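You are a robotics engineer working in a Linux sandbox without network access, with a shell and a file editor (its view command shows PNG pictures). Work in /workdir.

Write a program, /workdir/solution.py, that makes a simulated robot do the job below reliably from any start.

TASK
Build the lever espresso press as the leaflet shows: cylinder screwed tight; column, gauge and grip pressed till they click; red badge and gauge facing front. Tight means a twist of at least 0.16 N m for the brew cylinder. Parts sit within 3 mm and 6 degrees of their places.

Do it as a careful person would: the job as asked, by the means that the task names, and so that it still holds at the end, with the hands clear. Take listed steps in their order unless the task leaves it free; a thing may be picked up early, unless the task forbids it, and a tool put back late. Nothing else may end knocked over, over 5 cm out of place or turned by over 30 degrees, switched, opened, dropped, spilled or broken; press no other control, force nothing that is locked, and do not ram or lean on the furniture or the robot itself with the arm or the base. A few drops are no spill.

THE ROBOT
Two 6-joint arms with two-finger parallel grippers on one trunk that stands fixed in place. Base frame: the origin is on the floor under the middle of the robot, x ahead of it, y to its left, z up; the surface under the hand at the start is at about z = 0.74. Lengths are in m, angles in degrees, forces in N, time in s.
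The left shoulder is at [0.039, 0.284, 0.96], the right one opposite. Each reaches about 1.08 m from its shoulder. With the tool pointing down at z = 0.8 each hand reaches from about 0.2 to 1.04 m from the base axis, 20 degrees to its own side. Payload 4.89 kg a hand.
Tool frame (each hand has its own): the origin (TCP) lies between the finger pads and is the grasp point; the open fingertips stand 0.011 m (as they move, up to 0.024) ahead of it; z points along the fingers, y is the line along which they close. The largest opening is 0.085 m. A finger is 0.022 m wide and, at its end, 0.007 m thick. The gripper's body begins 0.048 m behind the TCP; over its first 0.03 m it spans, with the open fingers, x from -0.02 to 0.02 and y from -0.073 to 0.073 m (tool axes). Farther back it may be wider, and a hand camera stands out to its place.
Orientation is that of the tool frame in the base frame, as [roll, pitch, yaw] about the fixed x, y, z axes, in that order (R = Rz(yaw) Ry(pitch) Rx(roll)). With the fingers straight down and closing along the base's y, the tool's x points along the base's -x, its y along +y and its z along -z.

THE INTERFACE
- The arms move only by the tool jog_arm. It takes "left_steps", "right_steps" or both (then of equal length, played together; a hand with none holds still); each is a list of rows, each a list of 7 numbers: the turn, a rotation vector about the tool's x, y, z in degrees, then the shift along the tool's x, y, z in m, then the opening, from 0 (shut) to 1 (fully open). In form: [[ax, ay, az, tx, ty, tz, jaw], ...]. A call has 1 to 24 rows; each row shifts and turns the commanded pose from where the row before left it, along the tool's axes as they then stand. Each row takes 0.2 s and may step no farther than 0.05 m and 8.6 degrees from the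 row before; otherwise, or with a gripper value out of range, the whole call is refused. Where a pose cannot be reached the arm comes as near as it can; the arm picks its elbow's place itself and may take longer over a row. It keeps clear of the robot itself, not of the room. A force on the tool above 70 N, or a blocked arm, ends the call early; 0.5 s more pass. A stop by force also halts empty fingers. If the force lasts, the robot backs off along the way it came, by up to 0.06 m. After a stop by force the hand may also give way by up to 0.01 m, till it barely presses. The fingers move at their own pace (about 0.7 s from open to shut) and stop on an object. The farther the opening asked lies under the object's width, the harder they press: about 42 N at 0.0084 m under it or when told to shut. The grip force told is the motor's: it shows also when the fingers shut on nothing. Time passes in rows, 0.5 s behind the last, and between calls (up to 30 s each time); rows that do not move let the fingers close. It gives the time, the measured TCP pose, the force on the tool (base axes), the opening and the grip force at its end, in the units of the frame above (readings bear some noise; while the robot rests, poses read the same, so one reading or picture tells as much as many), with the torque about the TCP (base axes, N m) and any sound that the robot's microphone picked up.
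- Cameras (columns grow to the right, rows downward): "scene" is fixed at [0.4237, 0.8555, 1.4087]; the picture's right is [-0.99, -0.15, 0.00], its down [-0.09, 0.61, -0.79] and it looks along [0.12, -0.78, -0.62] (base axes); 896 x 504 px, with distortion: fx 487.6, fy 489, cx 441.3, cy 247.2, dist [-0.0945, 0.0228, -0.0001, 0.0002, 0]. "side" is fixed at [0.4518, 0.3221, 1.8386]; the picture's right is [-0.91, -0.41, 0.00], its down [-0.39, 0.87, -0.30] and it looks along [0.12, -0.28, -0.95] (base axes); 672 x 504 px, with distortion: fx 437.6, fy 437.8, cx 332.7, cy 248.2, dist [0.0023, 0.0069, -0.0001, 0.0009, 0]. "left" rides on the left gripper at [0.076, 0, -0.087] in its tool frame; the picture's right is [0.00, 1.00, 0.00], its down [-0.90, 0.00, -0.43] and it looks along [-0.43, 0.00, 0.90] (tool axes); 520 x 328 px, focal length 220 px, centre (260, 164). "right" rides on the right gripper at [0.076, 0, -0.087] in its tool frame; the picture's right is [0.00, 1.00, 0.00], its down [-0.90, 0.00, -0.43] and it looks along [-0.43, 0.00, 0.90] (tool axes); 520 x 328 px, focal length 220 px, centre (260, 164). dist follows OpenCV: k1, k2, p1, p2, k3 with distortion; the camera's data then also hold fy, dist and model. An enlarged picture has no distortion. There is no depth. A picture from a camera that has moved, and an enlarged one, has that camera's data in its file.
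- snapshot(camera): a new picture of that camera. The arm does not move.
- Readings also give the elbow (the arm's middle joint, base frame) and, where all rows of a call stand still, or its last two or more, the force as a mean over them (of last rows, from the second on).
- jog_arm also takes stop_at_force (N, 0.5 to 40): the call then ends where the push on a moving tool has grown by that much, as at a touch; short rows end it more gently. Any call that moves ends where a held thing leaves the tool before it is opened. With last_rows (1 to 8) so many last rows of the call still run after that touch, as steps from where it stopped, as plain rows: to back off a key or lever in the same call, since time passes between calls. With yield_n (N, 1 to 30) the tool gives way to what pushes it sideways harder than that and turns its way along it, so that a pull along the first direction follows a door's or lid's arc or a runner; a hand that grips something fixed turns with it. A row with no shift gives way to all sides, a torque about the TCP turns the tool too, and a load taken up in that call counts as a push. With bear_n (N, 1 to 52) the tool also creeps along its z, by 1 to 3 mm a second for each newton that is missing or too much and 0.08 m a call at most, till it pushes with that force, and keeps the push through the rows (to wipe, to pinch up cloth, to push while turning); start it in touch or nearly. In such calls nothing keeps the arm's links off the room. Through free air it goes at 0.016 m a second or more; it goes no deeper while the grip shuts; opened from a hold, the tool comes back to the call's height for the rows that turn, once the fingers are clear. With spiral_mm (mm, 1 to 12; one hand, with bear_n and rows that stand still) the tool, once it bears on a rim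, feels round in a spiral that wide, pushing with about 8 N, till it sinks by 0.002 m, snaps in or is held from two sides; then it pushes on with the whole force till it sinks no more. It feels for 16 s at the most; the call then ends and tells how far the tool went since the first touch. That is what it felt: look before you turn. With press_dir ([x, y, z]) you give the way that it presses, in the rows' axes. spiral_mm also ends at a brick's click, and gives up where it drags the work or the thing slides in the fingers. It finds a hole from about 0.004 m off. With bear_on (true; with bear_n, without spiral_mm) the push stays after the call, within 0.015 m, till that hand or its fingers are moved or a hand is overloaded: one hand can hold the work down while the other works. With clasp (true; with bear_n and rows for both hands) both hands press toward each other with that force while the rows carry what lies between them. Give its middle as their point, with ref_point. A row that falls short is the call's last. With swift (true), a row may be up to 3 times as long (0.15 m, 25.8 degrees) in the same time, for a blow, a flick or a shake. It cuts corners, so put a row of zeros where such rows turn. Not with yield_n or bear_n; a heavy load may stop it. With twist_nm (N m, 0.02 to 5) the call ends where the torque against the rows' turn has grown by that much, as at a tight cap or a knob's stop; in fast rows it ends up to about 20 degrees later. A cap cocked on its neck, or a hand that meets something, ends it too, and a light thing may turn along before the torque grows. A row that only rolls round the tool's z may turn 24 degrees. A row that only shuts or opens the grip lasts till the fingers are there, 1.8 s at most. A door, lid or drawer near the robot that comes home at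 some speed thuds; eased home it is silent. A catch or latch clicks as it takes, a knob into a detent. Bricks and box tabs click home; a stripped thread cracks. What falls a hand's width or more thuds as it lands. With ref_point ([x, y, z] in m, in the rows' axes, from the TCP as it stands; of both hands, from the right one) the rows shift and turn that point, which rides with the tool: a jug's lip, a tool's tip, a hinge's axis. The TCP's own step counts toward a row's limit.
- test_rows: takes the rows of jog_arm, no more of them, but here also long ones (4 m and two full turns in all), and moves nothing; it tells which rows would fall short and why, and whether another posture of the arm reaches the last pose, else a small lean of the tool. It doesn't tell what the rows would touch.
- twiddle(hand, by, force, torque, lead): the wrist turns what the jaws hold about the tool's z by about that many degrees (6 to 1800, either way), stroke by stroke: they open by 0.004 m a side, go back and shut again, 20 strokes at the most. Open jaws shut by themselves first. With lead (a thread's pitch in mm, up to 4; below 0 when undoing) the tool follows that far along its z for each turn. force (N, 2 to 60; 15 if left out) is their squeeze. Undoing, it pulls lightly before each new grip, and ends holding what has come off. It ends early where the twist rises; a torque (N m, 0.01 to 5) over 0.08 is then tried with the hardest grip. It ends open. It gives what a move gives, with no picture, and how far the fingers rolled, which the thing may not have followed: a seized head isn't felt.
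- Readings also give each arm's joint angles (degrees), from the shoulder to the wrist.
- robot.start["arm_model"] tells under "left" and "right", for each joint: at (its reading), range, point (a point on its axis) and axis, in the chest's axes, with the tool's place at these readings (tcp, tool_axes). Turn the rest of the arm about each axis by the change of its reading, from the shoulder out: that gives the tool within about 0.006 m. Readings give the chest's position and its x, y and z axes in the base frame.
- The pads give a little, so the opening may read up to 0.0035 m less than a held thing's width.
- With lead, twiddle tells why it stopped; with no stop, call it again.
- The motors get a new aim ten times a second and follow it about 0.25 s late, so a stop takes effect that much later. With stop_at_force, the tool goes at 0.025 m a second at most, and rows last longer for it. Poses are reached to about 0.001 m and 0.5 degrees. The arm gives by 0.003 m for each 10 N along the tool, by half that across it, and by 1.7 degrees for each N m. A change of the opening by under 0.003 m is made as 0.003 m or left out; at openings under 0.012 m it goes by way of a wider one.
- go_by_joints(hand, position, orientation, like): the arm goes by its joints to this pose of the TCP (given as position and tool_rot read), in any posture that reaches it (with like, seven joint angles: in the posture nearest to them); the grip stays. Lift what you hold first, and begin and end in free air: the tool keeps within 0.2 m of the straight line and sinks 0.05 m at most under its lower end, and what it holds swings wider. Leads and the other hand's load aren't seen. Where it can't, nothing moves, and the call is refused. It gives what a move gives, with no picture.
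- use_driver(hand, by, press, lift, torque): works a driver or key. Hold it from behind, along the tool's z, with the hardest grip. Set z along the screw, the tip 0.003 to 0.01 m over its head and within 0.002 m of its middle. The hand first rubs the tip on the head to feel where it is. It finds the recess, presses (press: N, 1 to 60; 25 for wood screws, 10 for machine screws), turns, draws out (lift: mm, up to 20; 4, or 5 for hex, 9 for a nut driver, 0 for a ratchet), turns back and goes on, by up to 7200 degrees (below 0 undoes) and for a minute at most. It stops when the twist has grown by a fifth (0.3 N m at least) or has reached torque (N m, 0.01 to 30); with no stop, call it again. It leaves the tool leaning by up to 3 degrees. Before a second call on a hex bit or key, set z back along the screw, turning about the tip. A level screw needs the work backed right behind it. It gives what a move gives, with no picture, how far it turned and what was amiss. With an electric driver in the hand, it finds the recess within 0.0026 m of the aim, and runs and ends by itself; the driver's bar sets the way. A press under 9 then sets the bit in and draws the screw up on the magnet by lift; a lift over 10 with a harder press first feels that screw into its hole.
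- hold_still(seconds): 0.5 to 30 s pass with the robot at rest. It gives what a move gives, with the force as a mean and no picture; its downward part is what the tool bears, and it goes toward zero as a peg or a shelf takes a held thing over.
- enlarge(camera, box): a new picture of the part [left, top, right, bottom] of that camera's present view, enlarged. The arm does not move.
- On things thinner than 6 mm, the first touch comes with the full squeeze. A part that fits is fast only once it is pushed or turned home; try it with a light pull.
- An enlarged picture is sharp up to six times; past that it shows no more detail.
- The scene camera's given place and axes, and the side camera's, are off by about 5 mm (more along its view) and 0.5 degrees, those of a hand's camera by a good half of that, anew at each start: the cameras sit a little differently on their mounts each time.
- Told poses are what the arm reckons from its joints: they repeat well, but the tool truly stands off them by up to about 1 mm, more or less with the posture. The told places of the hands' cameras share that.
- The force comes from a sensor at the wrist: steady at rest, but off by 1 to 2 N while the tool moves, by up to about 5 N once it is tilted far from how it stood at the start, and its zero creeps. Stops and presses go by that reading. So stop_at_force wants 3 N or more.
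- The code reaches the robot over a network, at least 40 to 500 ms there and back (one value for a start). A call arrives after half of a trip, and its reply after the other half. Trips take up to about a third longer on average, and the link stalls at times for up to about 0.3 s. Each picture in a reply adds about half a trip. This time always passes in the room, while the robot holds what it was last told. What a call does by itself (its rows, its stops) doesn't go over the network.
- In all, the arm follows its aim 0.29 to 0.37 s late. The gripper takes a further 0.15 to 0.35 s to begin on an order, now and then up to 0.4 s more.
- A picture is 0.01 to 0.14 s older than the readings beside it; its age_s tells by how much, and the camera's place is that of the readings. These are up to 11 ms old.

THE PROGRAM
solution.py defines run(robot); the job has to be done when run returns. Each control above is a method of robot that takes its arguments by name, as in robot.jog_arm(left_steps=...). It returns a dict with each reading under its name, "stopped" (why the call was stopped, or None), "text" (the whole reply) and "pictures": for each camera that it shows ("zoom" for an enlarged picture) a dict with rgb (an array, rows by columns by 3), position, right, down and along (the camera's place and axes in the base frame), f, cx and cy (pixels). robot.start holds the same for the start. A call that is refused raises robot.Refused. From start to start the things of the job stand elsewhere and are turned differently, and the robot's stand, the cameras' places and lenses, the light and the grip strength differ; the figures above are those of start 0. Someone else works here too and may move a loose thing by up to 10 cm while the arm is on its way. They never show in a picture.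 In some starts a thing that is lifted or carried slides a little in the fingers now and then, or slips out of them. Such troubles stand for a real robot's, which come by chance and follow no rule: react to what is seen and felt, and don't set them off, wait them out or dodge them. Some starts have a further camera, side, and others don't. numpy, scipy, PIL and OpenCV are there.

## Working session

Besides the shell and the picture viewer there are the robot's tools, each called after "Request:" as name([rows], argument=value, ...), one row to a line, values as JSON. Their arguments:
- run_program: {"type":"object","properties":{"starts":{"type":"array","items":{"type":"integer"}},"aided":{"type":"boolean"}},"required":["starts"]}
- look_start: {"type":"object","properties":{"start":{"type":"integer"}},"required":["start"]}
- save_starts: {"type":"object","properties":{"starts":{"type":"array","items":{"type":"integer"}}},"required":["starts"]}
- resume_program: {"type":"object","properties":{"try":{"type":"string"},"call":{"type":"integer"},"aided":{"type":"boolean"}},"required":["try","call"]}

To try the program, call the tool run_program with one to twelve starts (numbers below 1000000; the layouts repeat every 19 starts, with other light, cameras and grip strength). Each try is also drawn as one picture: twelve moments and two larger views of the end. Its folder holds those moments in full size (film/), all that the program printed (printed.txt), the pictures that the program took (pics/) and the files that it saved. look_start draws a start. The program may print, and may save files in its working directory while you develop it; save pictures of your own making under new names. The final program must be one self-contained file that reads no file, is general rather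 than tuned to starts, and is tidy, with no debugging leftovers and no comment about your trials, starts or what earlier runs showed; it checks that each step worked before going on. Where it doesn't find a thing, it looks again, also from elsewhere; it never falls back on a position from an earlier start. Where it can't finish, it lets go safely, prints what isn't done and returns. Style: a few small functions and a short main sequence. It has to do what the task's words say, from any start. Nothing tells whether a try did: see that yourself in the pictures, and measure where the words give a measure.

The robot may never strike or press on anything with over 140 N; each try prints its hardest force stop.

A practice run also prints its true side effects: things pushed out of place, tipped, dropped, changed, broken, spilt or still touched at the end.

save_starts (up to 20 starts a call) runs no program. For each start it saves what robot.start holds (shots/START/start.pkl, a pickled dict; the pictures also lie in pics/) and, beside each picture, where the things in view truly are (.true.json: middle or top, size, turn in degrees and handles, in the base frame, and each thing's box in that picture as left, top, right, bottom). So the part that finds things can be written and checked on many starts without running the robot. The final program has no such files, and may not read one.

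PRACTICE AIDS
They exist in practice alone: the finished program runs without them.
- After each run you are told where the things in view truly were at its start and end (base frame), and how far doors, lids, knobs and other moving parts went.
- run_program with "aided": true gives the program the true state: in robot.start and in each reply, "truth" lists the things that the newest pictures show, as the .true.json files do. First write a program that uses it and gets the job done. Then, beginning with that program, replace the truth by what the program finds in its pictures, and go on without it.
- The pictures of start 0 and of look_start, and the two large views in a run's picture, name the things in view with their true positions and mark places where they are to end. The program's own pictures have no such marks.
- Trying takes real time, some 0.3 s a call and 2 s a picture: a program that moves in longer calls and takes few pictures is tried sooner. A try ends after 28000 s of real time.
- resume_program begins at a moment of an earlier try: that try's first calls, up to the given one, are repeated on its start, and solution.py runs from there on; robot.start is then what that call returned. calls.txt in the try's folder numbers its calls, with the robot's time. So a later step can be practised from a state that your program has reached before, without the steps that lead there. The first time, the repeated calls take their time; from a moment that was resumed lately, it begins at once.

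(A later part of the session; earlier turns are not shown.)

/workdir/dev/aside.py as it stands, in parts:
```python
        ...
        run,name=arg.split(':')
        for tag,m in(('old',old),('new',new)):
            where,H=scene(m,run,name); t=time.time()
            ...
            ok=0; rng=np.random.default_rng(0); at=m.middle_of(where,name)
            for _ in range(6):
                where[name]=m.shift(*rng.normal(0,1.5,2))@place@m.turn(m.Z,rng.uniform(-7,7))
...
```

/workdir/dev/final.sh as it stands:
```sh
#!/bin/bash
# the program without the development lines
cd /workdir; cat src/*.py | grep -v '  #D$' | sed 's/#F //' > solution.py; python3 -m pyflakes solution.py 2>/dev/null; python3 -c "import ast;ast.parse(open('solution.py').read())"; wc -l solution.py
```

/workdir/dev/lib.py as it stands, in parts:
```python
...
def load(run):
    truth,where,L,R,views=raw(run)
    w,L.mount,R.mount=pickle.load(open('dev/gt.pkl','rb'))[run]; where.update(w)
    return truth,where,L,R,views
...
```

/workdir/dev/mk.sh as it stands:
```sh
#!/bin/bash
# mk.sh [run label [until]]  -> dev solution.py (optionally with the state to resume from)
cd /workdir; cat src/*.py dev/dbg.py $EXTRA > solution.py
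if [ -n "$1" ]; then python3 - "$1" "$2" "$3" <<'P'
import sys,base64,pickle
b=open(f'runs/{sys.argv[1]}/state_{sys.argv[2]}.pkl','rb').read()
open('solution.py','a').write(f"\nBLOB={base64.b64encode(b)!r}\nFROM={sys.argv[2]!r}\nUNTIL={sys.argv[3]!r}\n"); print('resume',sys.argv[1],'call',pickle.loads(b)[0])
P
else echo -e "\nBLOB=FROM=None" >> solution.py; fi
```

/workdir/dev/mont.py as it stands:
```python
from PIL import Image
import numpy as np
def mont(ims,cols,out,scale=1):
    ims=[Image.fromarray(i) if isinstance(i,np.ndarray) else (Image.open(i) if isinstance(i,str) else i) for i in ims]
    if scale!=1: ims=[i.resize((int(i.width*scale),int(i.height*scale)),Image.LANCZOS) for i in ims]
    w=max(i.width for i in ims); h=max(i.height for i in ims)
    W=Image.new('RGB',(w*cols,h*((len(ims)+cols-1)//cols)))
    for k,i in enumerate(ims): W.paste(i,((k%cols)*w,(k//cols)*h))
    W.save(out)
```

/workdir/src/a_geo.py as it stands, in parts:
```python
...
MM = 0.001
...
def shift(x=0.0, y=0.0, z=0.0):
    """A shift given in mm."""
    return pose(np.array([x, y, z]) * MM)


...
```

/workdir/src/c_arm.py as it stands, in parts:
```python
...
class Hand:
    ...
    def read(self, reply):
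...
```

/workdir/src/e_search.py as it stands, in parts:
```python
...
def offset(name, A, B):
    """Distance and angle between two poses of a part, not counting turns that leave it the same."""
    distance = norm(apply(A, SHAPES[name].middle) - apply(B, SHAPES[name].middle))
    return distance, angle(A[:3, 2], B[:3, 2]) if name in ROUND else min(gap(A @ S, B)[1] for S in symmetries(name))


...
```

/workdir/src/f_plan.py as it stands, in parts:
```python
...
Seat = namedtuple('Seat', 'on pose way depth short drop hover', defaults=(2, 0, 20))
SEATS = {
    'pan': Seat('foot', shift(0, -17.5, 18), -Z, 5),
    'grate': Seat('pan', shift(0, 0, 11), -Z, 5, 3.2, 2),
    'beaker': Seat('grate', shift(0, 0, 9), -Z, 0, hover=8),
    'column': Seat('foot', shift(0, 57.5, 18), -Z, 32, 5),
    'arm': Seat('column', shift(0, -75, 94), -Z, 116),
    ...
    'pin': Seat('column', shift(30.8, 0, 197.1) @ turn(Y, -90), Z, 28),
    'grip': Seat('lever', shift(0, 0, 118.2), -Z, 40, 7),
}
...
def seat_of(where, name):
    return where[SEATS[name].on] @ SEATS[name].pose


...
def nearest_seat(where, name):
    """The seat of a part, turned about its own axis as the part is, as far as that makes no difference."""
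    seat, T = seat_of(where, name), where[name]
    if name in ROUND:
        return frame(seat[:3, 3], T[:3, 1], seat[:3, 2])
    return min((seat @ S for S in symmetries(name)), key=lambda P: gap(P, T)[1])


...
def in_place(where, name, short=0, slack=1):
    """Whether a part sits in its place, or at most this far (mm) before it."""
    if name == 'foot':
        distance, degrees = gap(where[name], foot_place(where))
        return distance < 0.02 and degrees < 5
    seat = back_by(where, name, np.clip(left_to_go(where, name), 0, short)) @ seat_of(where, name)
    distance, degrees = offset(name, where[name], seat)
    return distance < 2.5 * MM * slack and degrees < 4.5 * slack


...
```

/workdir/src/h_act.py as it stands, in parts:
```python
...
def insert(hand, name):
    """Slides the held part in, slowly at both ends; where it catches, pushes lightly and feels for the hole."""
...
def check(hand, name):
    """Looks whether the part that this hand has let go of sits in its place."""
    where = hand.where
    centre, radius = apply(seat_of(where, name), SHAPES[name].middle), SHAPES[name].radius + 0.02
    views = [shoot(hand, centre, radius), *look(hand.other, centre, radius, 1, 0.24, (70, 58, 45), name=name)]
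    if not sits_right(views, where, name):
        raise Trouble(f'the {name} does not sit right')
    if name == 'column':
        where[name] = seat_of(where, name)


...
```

```bash
cd /workdir && bash dev/final.sh && export OMP_NUM_THREADS=1 OPENBLAS_NUM_THREADS=1 && sed -i "s/for tag,m in(('old',old),('new',new)):/for tag,m in(('new',new),):/; s/range(6):/range(3):/; s#'/6'#'/3'#" dev/aside.py && (timeout 550 python3 dev/aside.py 032_start36:pan 032_start36:beaker 032_start37:arm 032_start37:piston 032_start38:grate 032_start38:gauge 033_start39:sleeve 033_start39:lever > /tmp/a1.txt 2>&1 & timeout 550 python3 dev/aside.py 033_start40:column 033_start40:basket 033_start44:cylinder 033_start44:pin 034_start45:grip 034_start46:plate 034_start47:gauge 034_start47:beaker > /tmp/a2.txt 2>&1; wait); cat /tmp/a1.txt /tmp/a2.txt
```

```text
1879 solution.py
032_start36:pan new direct True from [0.483 0.382 0.757] to [0.544 0.347 0.749] k 0 onward ok 3 /3 3s
032_start36:beaker new direct True from [0.496 0.117 0.765] to [0.551 0.247 0.749] k 0 onward ok 3 /3 3s
032_start37:arm new direct True from [0.749 0.221 0.766] to [0.694 0.242 0.749] k 0 onward ok 3 /3 1s
032_start37:piston new direct True from [ 0.692 -0.267  0.78 ] to [ 0.686 -0.205  0.749] k 0 onward ok 3 /3 7s
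032_start38:grate new direct True from [0.529 0.432 0.758] to [0.592 0.255 0.749] k 0 onward ok 3 /3 42s
032_start38:gauge new direct True from [ 0.804 -0.369  0.754] to [ 0.613 -0.274  0.758] k 0 onward ok 3 /3 35s
033_start39:sleeve new direct True from [ 0.703 -0.164  0.764] to [ 0.644 -0.188  0.749] k 0 onward ok 3 /3 4s
033_start39:lever new direct True from [ 0.773 -0.234  0.762] to [ 0.691 -0.307  0.759] k 0 onward ok 3 /3 1s
033_start40:column new direct True from [0.651 0.384 0.767] to [1.055 0.301 0.758] k 1 onward ok 3 /3 19s
033_start40:basket new direct True from [ 0.814 -0.356  0.765] to [ 0.723 -0.245  0.749] k 0 onward ok 3 /3 3s
033_start44:cylinder new direct True from [ 0.597 -0.464  0.777] to [ 0.631 -0.267  0.749] k 0 onward ok 3 /3 3s
033_start44:pin new direct True from [ 0.816 -0.422  0.759] to [ 0.654 -0.329  0.758] k 0 onward ok 3 /3 4s
034_start45:grip new direct True from [ 0.642 -0.233  0.761] to [ 0.518 -0.296  0.762] k 0 onward ok 3 /3 4s
034_start46:plate new direct True from [ 0.533 -0.332  0.753] to [ 0.539 -0.281  0.749] k 0 onward ok 3 /3 2s
034_start47:gauge new direct True from [ 0.484 -0.37   0.757] to [ 0.364 -0.274  0.758] k 0 onward ok 3 /3 28s
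034_start47:beaker new direct True from [0.309 0.123 0.765] to [0.61  0.115 0.74 ] k 0 onward ok 3 /3 3s
```

```bash
cd /workdir && bash dev/final.sh && python3 dev/lint.py && cp solution.py bak/final_038.py && cp -r src bak/src_038 && md5sum solution.py
```

```text
1879 solution.py
long function fit 35
long function stand 30
long function meeting 27
long function plan 31
f98079afa14ad04786de6d5feca3bf6f  solution.py
```

Request:
run_program(starts=[57,58,59,60], aided=false)

```text
start 57: the program ran to its end; ended at 1561 s after 774 calls; force stops 0; side effects: none; picture: runs/038_start57/film.png
truly, at the start (base frame, m): press foot middle [0.715, 0.055, 0.765], turned -104.0 degrees; drip pan middle [0.656, 0.421, 0.757], turned 158.0 degrees; drip grate middle [0.533, 0.433, 0.75], turned 114.0 degrees; enamel beaker middle [0.465, 0.251, 0.765], turned 85.0 degrees; brew arm middle [0.801, 0.232, 0.766], turned 23.0 degrees; press basket middle [0.507, -0.113, 0.762], turned -32.0 degrees; shower plate middle [0.688, -0.353, 0.753], turned 128.0 degrees; heat sleeve middle [0.625, -0.1, 0.762], turned -7.0 degrees; piston middle [0.668, -0.261, 0.782], turned 152.0 degrees; lever middle [0.713, -0.224, 0.759], turned 0.0 degrees; hinge pin middle [0.766, -0.298, 0.758], turned -180.0 degrees; column middle [0.661, 0.284, 0.766], turned -153.0 degrees; brew cylinder middle [0.567, -0.219, 0.777], turned 158.0 degrees; pressure gauge middle [0.805, -0.369, 0.754], turned -142.0 degrees; lever grip middle [0.766, -0.177, 0.762], turned 0.0 degrees; lever board middle [0.655, -0.24, 0.749], turned -90.0 degrees
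truly, at the end (base frame, m): press foot middle [0.568, 0.035, 0.765], turned -90.0 degrees; drip pan middle [0.551, 0.035, 0.766], turned 90.0 degrees; drip grate middle [0.551, 0.036, 0.773], turned 90.0 degrees; enamel beaker middle [0.551, 0.036, 0.803], turned 142.0 degrees; brew arm middle [0.582, 0.019, 0.869], turned -90.0 degrees; press basket middle [0.551, 0.035, 0.859], turned -18.0 degrees; shower plate middle [0.551, 0.035, 0.873], turned 165.0 degrees; heat sleeve middle [0.551, 0.035, 0.897], turned -44.0 degrees; piston middle [0.55, 0.036, 0.911], turned -179.0 degrees; lever middle [0.557, 0.035, 0.953], turned -90.0 degrees; hinge pin middle [0.626, 0.026, 0.955], turned 10.0 degrees; column middle [0.626, 0.035, 0.863], turned -90.0 degrees; brew cylinder middle [0.55, 0.035, 0.893], turned 9.0 degrees; pressure gauge middle [0.551, -0.021, 0.892], turned -90.0 degrees; lever grip middle [0.476, 0.035, 0.951], turned -90.0 degrees; lever board middle [0.655, -0.24, 0.749], turned -90.0 degrees
The press is built.

start 58: the program ran to its end; ended at 1520 s after 773 calls; force stops 0; side effects: none; picture: runs/038_start58/film.png
truly, at the start (base frame, m): press foot middle [0.774, 0.033, 0.765], turned 42.0 degrees; drip pan middle [0.616, 0.45, 0.757], turned 6.0 degrees; drip grate middle [0.597, 0.318, 0.753], turned -90.0 degrees; enamel beaker middle [0.56, 0.217, 0.774], turned 75.0 degrees; brew arm middle [0.735, 0.244, 0.766], turned -61.0 degrees; press basket middle [0.607, -0.157, 0.764], turned 61.0 degrees; shower plate middle [0.614, -0.247, 0.753], turned -89.0 degrees; heat sleeve middle [0.703, -0.163, 0.764], turned -89.0 degrees; piston middle [0.69, -0.243, 0.782], turned 96.0 degrees; lever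 middle [0.772, -0.234, 0.759], turned 1.0 degrees; hinge pin middle [0.826, -0.308, 0.758], turned -179.0 degrees; column middle [0.835, 0.394, 0.763], turned -31.0 degrees; brew cylinder middle [0.638, -0.344, 0.777], turned -53.0 degrees; pressure gauge middle [0.796, -0.361, 0.758], turned 8.0 degrees; lever grip middle [0.824, -0.186, 0.762], turned 1.0 degrees; frame board middle [0.682, 0.318, 0.757], turned -90.0 degrees
truly, at the end (base frame, m): press foot middle [0.618, 0.033, 0.765], turned -91.0 degrees; drip pan middle [0.601, 0.034, 0.766], turned -91.0 degrees; drip grate middle [0.602, 0.034, 0.773], turned -90.0 degrees; enamel beaker middle [0.601, 0.034, 0.803], turned 45.0 degrees; brew arm middle [0.632, 0.016, 0.869], turned -91.0 degrees; press basket middle [0.601, 0.033, 0.859], turned 74.0 degrees; shower plate middle [0.601, 0.034, 0.873], turned -51.0 degrees; heat sleeve middle [0.6, 0.033, 0.897], turned -69.0 degrees; piston middle [0.6, 0.033, 0.911], turned 124.0 degrees; lever middle [0.607, 0.033, 0.953], turned -91.0 degrees; hinge pin middle [0.676, 0.023, 0.955], turned 9.0 degrees; column middle [0.676, 0.032, 0.863], turned -91.0 degrees; brew cylinder middle [0.6, 0.033, 0.893], turned 173.0 degrees; pressure gauge middle [0.6, -0.023, 0.892], turned -90.0 degrees; lever grip middle [0.526, 0.034, 0.951], turned -91.0 degrees
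The press is built.

start 59: the program ran to its end; ended at 1755 s after 824 calls; force stops 0; side effects: none; picture: runs/038_start59/film.png
truly, at the start (base frame, m): press foot middle [0.705, 0.034, 0.765], turned -107.0 degrees; drip pan middle [0.585, 0.444, 0.756], turned 158.0 degrees; drip grate middle [0.769, 0.423, 0.749], turned -95.0 degrees; enamel beaker middle [0.591, 0.133, 0.765], turned -19.0 degrees; brew arm middle [0.82, 0.258, 0.766], turned 68.0 degrees; press basket middle [0.813, -0.357, 0.764], turned -115.0 degrees; shower plate middle [0.646, -0.202, 0.753], turned -70.0 degrees; heat sleeve middle [0.655, -0.123, 0.764], turned 170.0 degrees; piston middle [0.735, -0.056, 0.763], turned -177.0 degrees; lever middle [0.789, -0.216, 0.759], turned 4.0 degrees; hinge pin middle [0.846, -0.287, 0.758], turned -176.0 degrees; column middle [0.651, 0.384, 0.766], turned -39.0 degrees; brew cylinder middle [0.61, -0.381, 0.773], turned -87.0 degrees; pressure gauge middle [0.704, -0.357, 0.758], turned 42.0 degrees; lever grip middle [0.839, -0.166, 0.762], turned 3.0 degrees; frame board middle [0.693, 0.3, 0.757], turned -95.0 degrees
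truly, at the end (base frame, m): press foot middle [0.62, 0.002, 0.765], turned -91.0 degrees; drip pan middle [0.602, 0.002, 0.766], turned 90.0 degrees; drip grate middle [0.602, 0.002, 0.773], turned -90.0 degrees; enamel beaker middle [0.602, 0.002, 0.803], turned 67.0 degrees; brew arm middle [0.633, -0.015, 0.869], turned -91.0 degrees; press basket middle [0.602, 0.002, 0.858], turned -77.0 degrees; shower plate middle [0.602, 0.001, 0.873], turned -44.0 degrees; heat sleeve middle [0.601, 0.002, 0.897], turned -166.0 degrees; piston middle [0.601, 0.002, 0.911], turned -49.0 degrees; lever middle [0.608, 0.001, 0.953], turned -91.0 degrees; hinge pin middle [0.677, -0.008, 0.955], turned 9.0 degrees; column middle [0.677, 0.001, 0.863], turned -91.0 degrees; brew cylinder middle [0.602, 0.002, 0.893], turned -155.0 degrees; pressure gauge middle [0.601, -0.054, 0.892], turned -90.0 degrees; lever grip middle [0.527, 0.002, 0.951], turned -91.0 degrees
The press is built.

start 60: the program ran to its end; ended at 1781 s after 899 calls; force stops 0; side effects: none; picture: runs/038_start60/film.png
truly, at the start (base frame, m): press foot middle [0.511, 0.034, 0.765], turned -81.0 degrees; drip pan middle [0.457, 0.41, 0.757], turned 173.0 degrees; drip grate middle [0.521, 0.275, 0.753], turned -137.0 degrees; enamel beaker middle [0.484, 0.181, 0.774], turned -107.0 degrees; brew arm middle [0.673, 0.215, 0.766], turned -130.0 degrees; press basket middle [0.473, -0.124, 0.764], turned -93.0 degrees; shower plate middle [0.638, -0.38, 0.752], turned 125.0 degrees; heat sleeve middle [0.574, -0.146, 0.764], turned -98.0 degrees; piston middle [0.565, -0.248, 0.782], turned -88.0 degrees; lever middle [0.634, -0.229, 0.759], turned 2.0 degrees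; hinge pin middle [0.69, -0.301, 0.758], turned -177.0 degrees; column middle [0.671, 0.33, 0.766], turned 85.0 degrees; brew cylinder middle [0.478, -0.291, 0.777], turned -98.0 degrees; pressure gauge middle [0.552, -0.307, 0.76], turned -138.0 degrees; lever grip middle [0.685, -0.18, 0.762], turned 2.0 degrees; lever board middle [0.577, -0.248, 0.749], turned -88.0 degrees
truly, at the end (base frame, m): press foot middle [0.548, 0.027, 0.765], turned -90.0 degrees; drip pan middle [0.531, 0.026, 0.766], turned 90.0 degrees; drip grate middle [0.532, 0.026, 0.773], turned -90.0 degrees; enamel beaker middle [0.531, 0.026, 0.803], turned -129.0 degrees; brew arm middle [0.561, 0.01, 0.869], turned -90.0 degrees; press basket middle [0.53, 0.027, 0.858], turned -76.0 degrees; shower plate middle [0.53, 0.027, 0.873], turned -138.0 degrees; heat sleeve middle [0.53, 0.027, 0.897], turned -78.0 degrees; piston middle [0.529, 0.027, 0.911], turned -68.0 degrees; lever middle [0.536, 0.026, 0.953], turned -90.0 degrees; hinge pin middle [0.605, 0.017, 0.955], turned 8.0 degrees; column middle [0.605, 0.027, 0.863], turned -90.0 degrees; brew cylinder middle [0.53, 0.027, 0.893], turned 128.0 degrees; pressure gauge middle [0.529, -0.029, 0.892], turned -90.0 degrees; lever grip middle [0.455, 0.026, 0.951], turned -90.0 degrees; lever board middle [0.577, -0.248, 0.749], turned -88.0 degrees
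Trouble: the grate does not sit right.
Trouble: the grate does not sit right.
Trouble: no way to handle the grate.
Trouble: no way to handle the grate.
Trouble: no way to handle the grate.
Trouble: the grate does not sit right.
The press is built.
```

```bash
cd /workdir; python3 -c "
import sys,glob; sys.path.insert(0,'dev')
from mont import mont
g=lambda r:sorted(glob.glob(f'runs/{r}/pics/*_zoom.png'),key=lambda f:int(f.split('/')[-1].split('_')[0]))
fs=g('038_start60'); a=fs[40:88]
mont(a,8,'/tmp/m.png',0.38); print([f.split('/')[-1][:-9] for f in a])"
```

```text
['151', '166', '167', '173', '174', '186', '188', '192', '194', '197', '199', '200', '204', '209', '211', '213', '215', '218', '220', '222', '224', '227', '229', '231', '233', '236', '238', '240', '242', '243', '247', '252', '254', '256', '258', '259', '263', '268', '270', '273', '288', '289', '295', '296', '305', '307', '312', '314']
```

View /tmp/m.png

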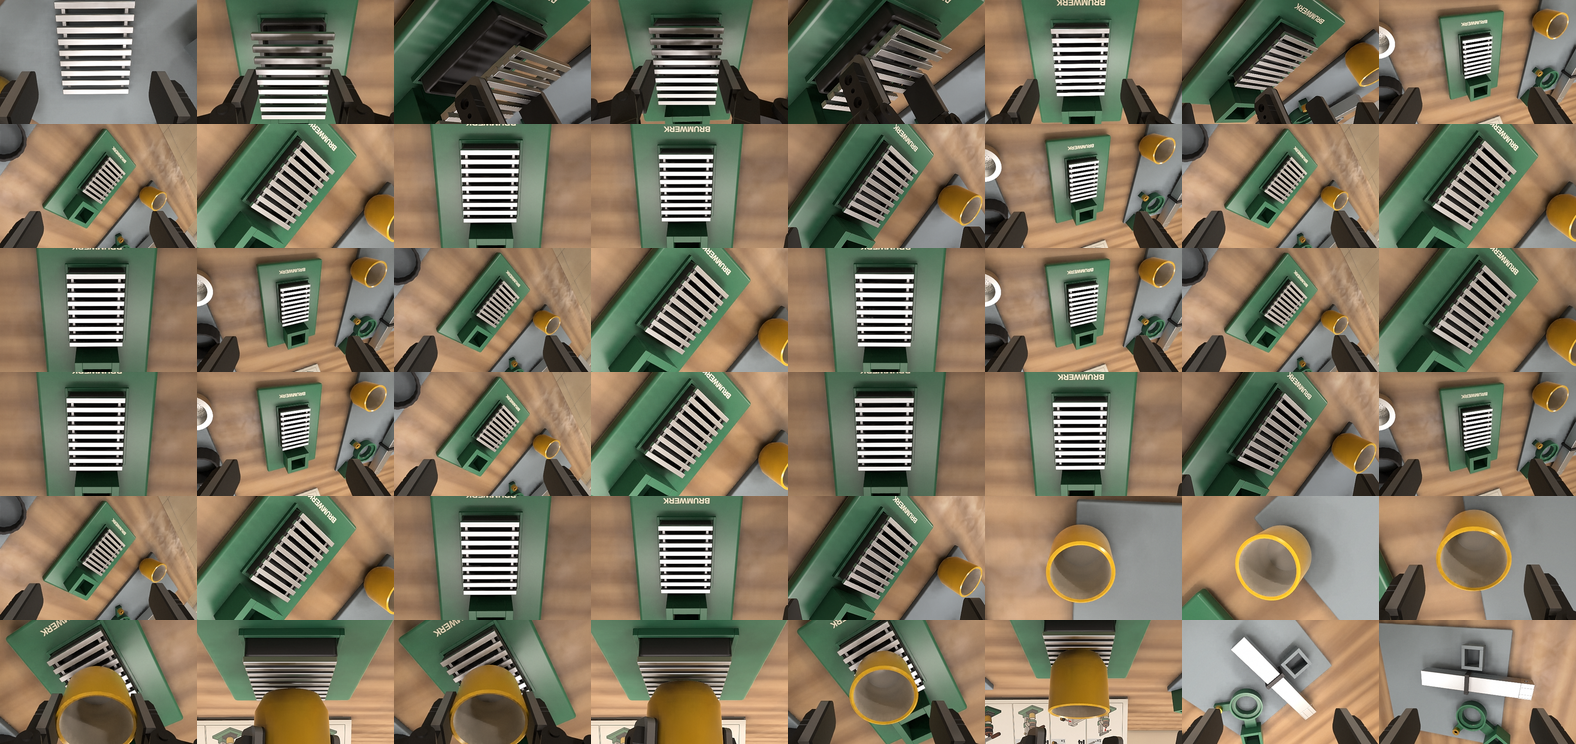

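```bash
cd /workdir && cat src/*.py dev/dbg.py > solution.py && echo -e "\nBLOB=FROM=None\nUNTIL='beaker'" >> solution.py
```

```text
(no output)
```

Request:
run_program(starts=[60], aided=true)

```text
start 60: the program ran to its end; ended at 321 s after 158 calls; force stops 0; side effects: none; picture: runs/039_start60/film.png
truly, at the start (base frame, m): press foot middle [0.511, 0.034, 0.765], turned -81.0 degrees; drip pan middle [0.457, 0.41, 0.757], turned 173.0 degrees; drip grate middle [0.521, 0.275, 0.753], turned -137.0 degrees; enamel beaker middle [0.484, 0.181, 0.774], turned -107.0 degrees; brew arm middle [0.673, 0.215, 0.766], turned -130.0 degrees; press basket middle [0.473, -0.124, 0.764], turned -93.0 degrees; shower plate middle [0.638, -0.38, 0.752], turned 125.0 degrees; heat sleeve middle [0.574, -0.146, 0.764], turned -98.0 degrees; piston middle [0.565, -0.248, 0.782], turned -88.0 degrees; lever middle [0.634, -0.229, 0.759], turned 2.0 degrees; hinge pin middle [0.69, -0.301, 0.758], turned -177.0 degrees; column middle [0.671, 0.33, 0.766], turned 85.0 degrees; brew cylinder middle [0.478, -0.291, 0.777], turned -98.0 degrees; pressure gauge middle [0.552, -0.307, 0.76], turned -138.0 degrees; lever grip middle [0.685, -0.18, 0.762], turned 2.0 degrees; lever board middle [0.577, -0.248, 0.749], turned -88.0 degrees
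truly, at the end (base frame, m): press foot middle [0.547, 0.026, 0.765], turned -90.0 degrees; drip pan middle [0.53, 0.026, 0.766], turned 90.0 degrees; drip grate middle [0.529, 0.027, 0.773], turned -90.0 degrees; enamel beaker middle [0.484, 0.181, 0.774], turned -107.0 degrees; brew arm middle [0.673, 0.215, 0.766], turned -130.0 degrees; press basket middle [0.473, -0.124, 0.764], turned -93.0 degrees; shower plate middle [0.638, -0.38, 0.752], turned 125.0 degrees; heat sleeve middle [0.574, -0.146, 0.764], turned -98.0 degrees; piston middle [0.565, -0.248, 0.782], turned -88.0 degrees; lever middle [0.634, -0.229, 0.759], turned 2.0 degrees; hinge pin middle [0.69, -0.301, 0.758], turned -177.0 degrees; column middle [0.671, 0.33, 0.766], turned 85.0 degrees; brew cylinder middle [0.478, -0.291, 0.777], turned -98.0 degrees; pressure gauge middle [0.552, -0.307, 0.76], turned -138.0 degrees; lever grip middle [0.685, -0.18, 0.762], turned 2.0 degrees; lever board middle [0.577, -0.248, 0.749], turned -88.0 degrees
[57] explore: doubtful []
[57] == foot clock 104 cpu 50
[61] foot: inspect 0.80 0.74 moved [0.44 0.15 0.07] [-0.01  0.01 -0.02] vs truth [-0.  -0.3  0. ] tilt 0
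[61] foot: plan left(0,0)
[65] foot: pre-grasp 0.79 moved [-0.78 -0.06  0.07] [-0.15  0.02 -0.07] vs truth [-0.2  0.5  0.1] tilt 0
[68] foot: width 42.4 of 42.4 force [-0.6 -0.8  0.4]
[78] foot: inspect 0.75 0.76 moved [ 0.38  0.65 -1.5 ] [ 1.2  -0.2  -0.11] vs truth [ 1.1  0.2 -0. ] tilt 0
[78] == pan clock 175 cpu 58
[82] pan: inspect 0.67 0.66 moved [0.65 1.48 1.02] [ 3.8   5.02 -0.75] vs truth [-0.3 -0.5 -1.2] tilt 0
[82] pan: plan left(4,0)
[86] pan: pre-grasp 0.66 moved [ 0.06 -0.74  0.98] [-0.67 -1.46 -0.07] vs truth [-0.4  0.2 -0.3] tilt 0
[89] pan: width 56.0 of 56 force [ 0.5 -0.4  0.4]
[96] pan: line up [0.66 0.82] moved [ 0.52 -0.23  0.35] [ 1.74 -3.01  0.43] vs truth [ 0.3  0.  -0.2] tilt 2
[103] pan: line up [0.65 0.81] moved [-0.1  -0.31  0.18] [-0.76  0.25 -0.22] vs truth [0.7 0.3 0.7] tilt 1
[110] pan: advance left 0.7 [ 0.4 -0.1  1.1]
[115] pan: check [0.62 0.73] moved [0.42 1.   0.56] [-0.19 -2.21 -0.28] vs truth [-0.5  0.6  0.5] tilt 0
[115] == grate clock 239 cpu 62
[120] grate: inspect 0.75 0.43 moved [-0.53  0.03 -1.42] [-0.1   0.23  0.07] vs truth [ 0.3 -0.3 -0.2] tilt 0
[120] grate: plan left(0,2)
[123] grate: pre-grasp 0.90 moved [0.27 0.12 0.14] [0.09 0.04 0.1 ] vs truth [ 0.2 -0.6 -0. ] tilt 0
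[130] grate: width 56.0 of 56 force [0.  0.1 0.3]
[137] grate: line up [0.89 0.69] moved [ 0.06 -0.24  0.33] [-0.08 -0.01 -0.03] vs truth [-0.  -0.4  0.2] tilt 2
[144] grate: line up [0.88 0.71] moved [ 0.11  0.15 -0.01] [ 0.14 -0.16 -0.1 ] vs truth [0.4 0.4 0.2] tilt 3
[150] grate: advance left 5.3 [ 0.7 -0.4  1.2]
[151] grate: spiral {'spiral_mm': 3} left 0.6 [ 0.8 -0.5  2.5]
[151] grate: advance left 0.6 [ 0.8 -0.5  2.5]
[156] grate: check [0.86 0.75] moved [-0.61 -0.23 -0.81] [-0.   -2.11  0.95] vs truth [ 0.1 -0.   0.3] tilt 0
Stopped: until. Not done: beaker, column, arm, basket, plate, cylinder, sleeve, piston, gauge, lever, pin, grip.
[156] == end clock 313 cpu 69
```

```bash
cd /workdir && bash dev/final.sh && md5sum solution.py bak/final_038.py; cat dev/seats.py; grep -h "pan: check\|grate: check" runs/03[1-9]_*/printed.txt | cut -c1-140
```

```text
1879 solution.py
f98079afa14ad04786de6d5feca3bf6f  solution.py
f98079afa14ad04786de6d5feca3bf6f  bak/final_038.py
# offsets from the nominal seat (press axes, mm) seen at the checks; and tool travel of the spirals
exec(open('dev/lib.py').read())
out={}
for run in [r for p in sys.argv[1:] for r in sorted(glob.glob(f'runs/{p}*/scenes.pkl'))]:
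    for sc in pickle.load(open(run,'rb')):
        if sc['msg'].startswith('check'):
            n=sc['names'][0]; w=sc['where']; S=nearest_seat(w,n); R=w['foot'][:3,:3]
            d=(middle_of(w,n)-apply(S,SHAPES[n].middle))@R*1000; r=Rotation.from_matrix(w[n][:3,:3]@S[:3,:3].T).as_rotvec(degrees=True)@R
            c=(apply(inv(w['column']),middle_of(w,n))*1000) if ORDER.index(n)>4 else np.zeros(3)
            out.setdefault(n,[]).append([*d,*r,*c])
for n,v in out.items(): v=np.array(v); print(f'{n:9s}',len(v),'mean',v.mean(0)[:6],'sd',v.std(0)[:6],'in column',v.mean(0)[6:])
[189] pan: check [0.56 0.63] moved [-0.41  0.5   0.68] [ 0.41  2.41 -0.12] vs truth [0.1 0.8 0.6] tilt 0
[229] grate: check [0.78 0.65] moved [-0.18  0.72 -0.76] [-0.04  2.18  0.24] vs truth [0.3 0.3 0.4] tilt 0
[149] pan: check [0.54 0.62] moved [ 0.52 -0.43  0.03] [ 0.22 -0.63  0.02] vs truth [-0.   0.7  0. ] tilt 0
[186] grate: check [0.63 0.66] moved [-1.45  1.13 -0.1 ] [-0.05  0.58  0.05] vs truth [-0.1  0.1  0.4] tilt 0
[131] pan: check [0.61 0.67] moved [ 0.76 -0.43 -0.04] [ 0.02 -0.68  0.  ] vs truth [-0.   0.2 -0. ] tilt 0
[167] grate: check [0.85 0.72] moved [ 0.04 -0.81 -0.11] [-0.32  0.56  0.13] vs truth [-0.1  0.2  0.4] tilt 0
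[120] pan: check [0.57 0.71] moved [ 0.34 -0.23 -0.72] [-1.31 -0.04  0.2 ] vs truth [ 0.2  0.2 -0.7] tilt 0
[161] grate: check [0.86 0.72] moved [0.58 1.39 0.58] [ 1.01 -0.14  0.  ] vs truth [-0.6  0.7  0.3] tilt 0
[134] pan: check [0.6 0.7] moved [ 0.81  0.19 -0.24] [ 0.46 -0.6  -0.76] vs truth [ 0.6 -0.7 -0.2] tilt 0
[171] grate: check [0.8  0.72] moved [ 1.25  0.37 -0.11] [-0.88  0.33  0.66] vs truth [-0.1 -0.2  0.2] tilt 0
[123] pan: check [0.57 0.69] moved [ 0.58 -0.37 -0.51] [ 0.01 -0.21 -0.2 ] vs truth [ 1.   0.3 -0.5] tilt 0
[163] grate: check [0.82 0.74] moved [-0.25  0.13  0.32] [ 0.23  0.01 -0.22] vs truth [-0.   0.6  0.3] tilt 0
[150] pan: check [0.57 0.66] moved [-0.77 -0.07  0.68] [ 0.37  2.2  -0.07] vs truth [-1.   0.5  0.6] tilt 0
[211] grate: check [0.75 0.66] moved [ 0.55 -0.37 -0.91] [0.32 1.92 0.5 ] vs truth [0.1 0.6 0.2] tilt 0
[126] pan: check [0.58 0.73] moved [ 0.56 -0.76 -1.36] [-1.6  -0.21 -0.88] vs truth [ 0.1  0.1 -1.4] tilt 0
[168] grate: check [0.83 0.73] moved [ 0.33 -0.09  1.21] [ 1.47 -0.05  0.37] vs truth [-0.1 -0.9  0.3] tilt 0
[175] pan: check [0.65 0.73] moved [ 0.24 -0.31 -0.36] [ 0.21 -0.04  0.92] vs truth [ 0.5 -0.1 -0.4] tilt 0
[256] grate: check [0.78 0.72] moved [0.88 0.21 0.06] [-0.47 -0.05 -0.17] vs truth [ 0.1 -0.6  0.2] tilt 0
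[148] pan: check [0.61 0.7 ] moved [ 0.36 -0.65 -0.46] [ 0.4   0.35 -0.16] vs truth [ 0.9  0.5 -0.5] tilt 0
[188] grate: check [0.85 0.78] moved [ 0.78 -0.36  0.26] [-0.64 -0.46 -0.05] vs truth [0.5 0.2 0.3] tilt 0
[114] pan: check [0.63 0.74] moved [ 0.25 -0.45 -0.45] [0.31 0.19 0.18] vs truth [ 1.1  0.3 -0.4] tilt 0
[150] grate: check [0.84 0.74] moved [-0.46  0.35  0.35] [-0.43 -0.23  0.21] vs truth [-0.2  0.8  0.4] tilt 0
[124] pan: check [0.55 0.63] moved [ 0.07 -0.64 -0.93] [-0.23  0.98 -0.32] vs truth [ 1.5 -0.8 -0.9] tilt 0
[161] grate: check [0.69 0.65] moved [0.24 0.01 0.49] [-0.27 -1.39  0.33] vs truth [ 0.4 -0.4  0. ] tilt 0
[121] pan: check [0.56 0.57] moved [ 0.55 -0.21  0.09] [ 0.16 -0.45  0.03] vs truth [ 0.5 -0.   0.1] tilt 0
[161] grate: check [0.49 0.6 ] moved [-0.04 -0.95 -0.08] [-0.28  0.26  0.39] vs truth [1.3 0.7 0.5] tilt 0
[206] pan: check [0.65 0.67] moved [-0.02  0.51  0.43] [0.59 0.65 0.02] vs truth [-0.3  0.2  0.4] tilt 0
[247] grate: check [0.81 0.74] moved [ 0.07 -0.67 -0.56] [-0.62 -0.76  0.44] vs truth [0.4 0.4 0.4] tilt 0
[123] pan: check [0.61 0.57] moved [-0.02  0.35  0.03] [-0.57 -0.29  0.04] vs truth [-0.3 -0.1  0. ] tilt 0
[160] grate: check [0.7  0.69] moved [ 0.04 -0.23  0.11] [ 0.2  -0.03 -0.17] vs truth [ 0.7 -0.2  0.6] tilt 0
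[115] pan: check [0.62 0.73] moved [0.42 1.   0.56] [-0.19 -2.21 -0.28] vs truth [-0.5  0.6  0.5] tilt 0
[156] grate: check [0.86 0.75] moved [-0.61 -0.23 -0.81] [-0.   -2.11  0.95] vs truth [ 0.1 -0.   0.3] tilt 0
```

```bash
cd /workdir && export OMP_NUM_THREADS=1 OPENBLAS_NUM_THREADS=1 && cat > dev/limits.py <<'EOF'
exec(open('dev/lib.py').read())
out={}
for run in [r for p in sys.argv[1:] for r in sorted(glob.glob(f'runs/{p}*/scenes.pkl'))]:
    for sc in pickle.load(open(run,'rb')):
        if sc['msg'].startswith('check'):
            n=sc['names'][0]; w=sc['where']
            d,a=offset(n,w[n],seat_of(w,n)); out.setdefault(n,[]).append((d*1000,a))
for n,v in out.items():
    v=np.array(v); print(f'{n:9s}',len(v),'mm mean %.1f top'%v[:,0].mean(),np.sort(v[:,0])[-3:],'deg mean %.1f top'%v[:,1].mean(),np.sort(v[:,1])[-3:])
EOF
python3 dev/limits.py 031 032 033 034
```

```text
pan       14 mm mean 0.8 top [0.97 1.07 1.56] deg mean 1.1 top [1.81 2.24 2.45]
grate     14 mm mean 1.0 top [1.23 1.7  1.81] deg mean 1.0 top [1.52 2.02 2.19]
beaker    27 mm mean 0.8 top [1.42 1.48 1.56] deg mean 0.4 top [0.64 0.81 0.85]
column    14 mm mean 0.4 top [0.56 0.71 0.85] deg mean 0.4 top [0.65 0.65 1.01]
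arm       14 mm mean 0.5 top [0.63 0.68 1.03] deg mean 0.9 top [1.06 1.08 1.33]
basket    13 mm mean 0.5 top [0.49 0.72 1.19] deg mean 0.2 top [0.3  0.55 0.82]
plate     13 mm mean 0.4 top [0.67 0.68 0.84] deg mean 0.3 top [0.36 0.37 0.49]
cylinder  13 mm mean 0.2 top [0.28 0.34 1.29] deg mean 0.2 top [0.29 0.37 0.91]
sleeve    13 mm mean 0.5 top [0.55 0.56 0.97] deg mean 0.3 top [0.4  0.41 0.43]
piston    13 mm mean 0.4 top [0.64 0.66 1.05] deg mean 0.4 top [0.52 0.61 0.83]
gauge     13 mm mean 0.4 top [0.46 0.46 1.28] deg mean 0.7 top [0.84 0.88 1.34]
lever     14 mm mean 1.2 top [1.28 1.3  3.44] deg mean 1.7 top [2.31 2.63 3.22]
pin       13 mm mean 0.6 top [0.78 0.89 0.92] deg mean 1.1 top [1.44 1.54 1.72]
grip      13 mm mean 1.6 top [1.95 1.99 2.17] deg mean 0.3 top [0.57 0.59 0.84]
```

```bash
cd /workdir && export OMP_NUM_THREADS=1 OPENBLAS_NUM_THREADS=1 && python3 dev/seats.py 031 032 033 034 | cut -c1-150; grep -h "grip: check\|lever: check" runs/03[1-4]_*/printed.txt | cut -c1-135
```

```text
pan       14 mean [-0.25  0.27 -0.23  0.11  0.38 -0.07] sd [0.26 0.31 0.57 0.62 0.91 0.4 ] in column [0. 0. 0.]
grate     14 mean [-0.12 -0.08  0.04  0.1  -0.2   0.22] sd [0.6  0.68 0.54 0.62 0.91 0.26] in column [0. 0. 0.]
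beaker    27 mean [-0.31  0.11  0.18 -0.17  0.01  0.  ] sd [0.51 0.46 0.27 0.21 0.36 0.  ] in column [0. 0. 0.]
column    14 mean [-0.02 -0.03  0.25  0.1  -0.08  0.22] sd [0.1  0.21 0.3  0.08 0.05 0.35] in column [0. 0. 0.]
arm       14 mean [-0.06 -0.03 -0.33  0.8   0.01 -0.14] sd [0.34 0.13 0.22 0.26 0.12 0.4 ] in column [ 16.04 -44.18 110.67]
basket    13 mean [ 0.2  -0.08  0.03  0.16 -0.06 -0.  ] sd [0.3  0.31 0.23 0.23 0.13 0.  ] in column [  0.05 -74.94 100.78]
plate     13 mean [-0.14  0.07  0.06  0.05  0.18  0.  ] sd [0.27 0.34 0.05 0.17 0.13 0.  ] in column [ -0.1  -75.11 115.83]
cylinder  13 mean [ 0.05 -0.06 -0.19  0.06 -0.01 -0.  ] sd [0.2  0.14 0.24 0.26 0.16 0.  ] in column [ -0.09 -75.39 135.55]
sleeve    13 mean [ 0.17 -0.13  0.01  0.17 -0.1  -0.  ] sd [0.28 0.34 0.13 0.14 0.19 0.  ] in column [  0.08 -75.58 139.56]
piston    13 mean [-0.08  0.17 -0.13  0.32 -0.03 -0.  ] sd [0.2  0.36 0.1  0.12 0.26 0.  ] in column [ -0.17 -75.48 153.22]
gauge     13 mean [ 0.08 -0.01 -0.26  0.35  0.45  0.15] sd [0.17 0.13 0.31 0.3  0.18 0.21] in column [ 55.93 -75.46 134.02]
lever     14 mean [ 0.26  0.58  0.01  0.   -0.83  0.14] sd [0.85 0.8  0.31 0.11 1.46 0.71] in column [  0.26 -68.9  195.37]
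pin       13 mean [ 0.14 -0.05 -0.43 -0.    0.85  0.22] sd [0.28 0.28 0.2  0.01 0.27 0.7 ] in column [  9.24  -0.05 196.67]
grip      13 mean [ 0.03 -1.51 -0.11  0.04 -0.    0.03] sd [0.32 0.39 0.42 0.35 0.01 0.19] in column [  -0.23 -149.45  193.27]
[726] lever: check [0.74 0.7 ] moved [-2.69 -0.46  2.22] [-0.03 -2.04 -0.35] vs truth [-0.6  0.1  0.7] tilt 92
[775] lever: check [0.75 0.69] moved [-0.76 -0.04 -0.75] [ 0.12 -0.77 -0.94] vs truth [0.5 0.3 0.3] tilt 92
[884] grip: check [0.73 0.62 0.75] moved [-0.13  0.21  1.72] [ 0.14  0.36 -0.23] vs truth [ 0.7 -0.6  0.2] tilt 92
[714] lever: check [0.76 0.68] moved [-0.51 -0.22 -0.54] [0.   0.29 2.63] vs truth [ 0.2 -0.3  0.6] tilt 92
[825] grip: check [0.67 0.62 0.81] moved [-0.13 -0.05  1.98] [ 0.04  0.03 -0.01] vs truth [ 0.5 -0.4  0.8] tilt 92
[703] lever: check [0.75 0.77] moved [ 0.57  0.45 -0.89] [-0.06  0.6   2.27] vs truth [ 0.4 -0.3 -0.1] tilt 92
[817] grip: check [0.74 0.68 0.88] moved [ 0.49 -0.16  1.35] [ 0.07  0.36 -0.06] vs truth [0.7 0.4 0.2] tilt 92
[722] lever: check [0.79 0.72] moved [ 0.57 -0.01 -0.73] [0.12 0.17 1.53] vs truth [ 0.2 -0.6  0.3] tilt 92
[839] grip: check [0.71 0.75 0.77] moved [ 0.18 -0.31  1.6 ] [ 0.54  0.08 -0.31] vs truth [ 0.7 -0.3  0. ] tilt 92
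[690] lever: check [0.78 0.7 ] moved [ 0.94 -0.3  -0.97] [-0.01  0.3   1.55] vs truth [0.  0.4 0. ] tilt 91
[808] grip: check [0.77 0.71 0.8 ] moved [ 0.17 -0.15  1.  ] [ 0.01 -0.17 -0.12] vs truth [ 0.4 -0.2 -0.1] tilt 92
[754] lever: check [0.74 0.64] moved [ 0.49  0.01 -0.9 ] [-0.14  0.22  1.97] vs truth [ 0.8 -0.   0.4] tilt 92
[883] grip: check [0.62 0.7  0.77] moved [-0.22 -1.04  0.57] [ 0.92  0.2  -0.5 ] vs truth [ 1.7 -0.1 -0.5] tilt 92
[659] lever: check [0.82 0.75] moved [ 0.08  0.11 -0.77] [-0.21 -0.22  1.36] vs truth [-0.2 -0.2  0.5] tilt 92
[768] grip: check [0.72 0.72 0.85] moved [0.23 0.06 1.46] [-0.23  0.06  0.08] vs truth [ 0.2 -0.5  0.8] tilt 92
[782] lever: check [0.77 0.73] moved [ 0.35 -0.35 -0.48] [-0.13  0.46  1.51] vs truth [ 0.2 -0.3  0. ] tilt 92
[892] grip: check [0.71 0.71 0.85] moved [-0.68 -0.07  1.46] [ 0.05 -0.21  0.4 ] vs truth [ 0.8 -0.6  0.2] tilt 92
[714] lever: check [0.79 0.71] moved [-0.57 -0.11 -0.74] [ 0.18 -0.2   0.55] vs truth [ 0.3 -0.3  0.3] tilt 92
[825] grip: check [0.78 0.69 0.82] moved [-0.62 -0.21  1.34] [ 0.34 -0.1  -0.41] vs truth [0.6 0.3 0.4] tilt 92
[664] lever: check [0.83 0.72] moved [-0.37  0.06 -1.03] [-0.12 -0.47  1.67] vs truth [ 1.1 -0.6  0.5] tilt 92
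[778] grip: check [0.76 0.67 0.83] moved [0.73 0.02 2.17] [ 0.11  0.47 -0.37] vs truth [ 0.4 -0.   0.8] tilt 92
[671] lever: check [0.73 0.68] moved [ 0.87 -0.5  -0.68] [0.02 0.26 0.41] vs truth [ 1.  -0.9 -0.1] tilt 92
[793] grip: check [0.7  0.7  0.72] moved [-0.43  0.04  1.51] [ 0.19 -0.01  0.38] vs truth [ 1.6 -1.1  0. ] tilt 92
[684] lever: check [0.68 0.67] moved [-1.14  0.16 -0.83] [ 0.03 -0.59  0.54] vs truth [ 0.6 -0.4  0.5] tilt 91
[844] grip: check [0.6  0.64 0.89] moved [ 0.06 -0.72  1.75] [ 0.54 -0.1  -0.41] vs truth [ 1.2  0.4 -0. ] tilt 92
[804] lever: check [0.78 0.69] moved [-0.44  0.68 -0.72] [ 0.1   0.27 -3.17] vs truth [-0.1  0.2  1.1] tilt 92
[914] grip: check [0.7  0.67 0.81] moved [ 0.59 -0.35  1.52] [-0.32 -0.52 -0.67] vs truth [0.9 0.2 0.4] tilt 92
```

```bash
cd /workdir && python3 - <<'EOF'
def sub(f,a,b):
    p='/workdir/src/'+f; s=open(p).read(); assert s.count(a)==1,(f,a,s.count(a)); open(p,'w').write(s.replace(a,b))
sub('f_plan.py',"Seat('lever', shift(0, 0, 118.2)","Seat('lever', shift(0, 0, 119.3)")
sub('f_plan.py','''    return where[SEATS[name].on] @ SEATS[name].pose
''','''    seat = where[SEATS[name].on] @ SEATS[name].pose
    if name == 'beaker':  # the grate has play in the pan: halfway between the middles of the two
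        seat[:2, 3] = (seat + where['pan'])[:2, 3] / 2
    return seat
''')
sub('f_plan.py','''    return distance < 2.5 * MM * slack and degrees < 4.5 * slack
''','''    return distance < (3 if name == 'grate' else 2.5) * MM * slack and degrees < 4.5 * slack
''')
sub('h_act.py','''    if name == 'column':
        where[name] = seat_of(where, name)
''','''    if name in ('pan', 'column'):  # their sockets tell their poses better than the pictures do
        where[name] = nearest_seat(where, name)
''')
EOF
grep -n "seat_of\|where\['pan'\]" src/*.py | cut -c1-150; bash dev/mk.sh
```

```text
src/f_plan.py:106:def seat_of(where, name):
src/f_plan.py:109:        seat[:2, 3] = (seat + where['pan'])[:2, 3] / 2
src/f_plan.py:114:    return seat_of(where, name)[:3, :3] @ SEATS[name].way
src/f_plan.py:132:    seat, T = seat_of(where, name), where[name]
src/f_plan.py:140:    return (seat_of(where, name) - where[name])[:3, 3] @ way_in(where, name) / MM
src/f_plan.py:148:    seat = back_by(where, name, np.clip(left_to_go(where, name), 0, short)) @ seat_of(where, name)
src/f_plan.py:156:    return apply(back_by(where, name, SEATS[name].depth) @ seat_of(where, name), np.array(lead) * MM)
src/f_plan.py:161:    if name in SEATS and norm((where[name] - seat_of(where, name))[:2, 3]) < 0.01:
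src/f_plan.py:274:    return back_by(where, name, SEATS[name].drop) @ seat_of(where, name) if name in SEATS else foot_place(where)
src/h_act.py:226:    top = seat_of(hand.where, 'cylinder') @ shift(z=31 + fingertip(51))
src/h_act.py:282:    centre, radius = apply(seat_of(where, name), SHAPES[name].middle), SHAPES[name].radius + 0.02
src/h_act.py:301:        LOG(f'backed {apply(inv(seat_of(hand.where, name)), hand.where[name][:3, 3]) / MM} {hand.force}')  #D
```

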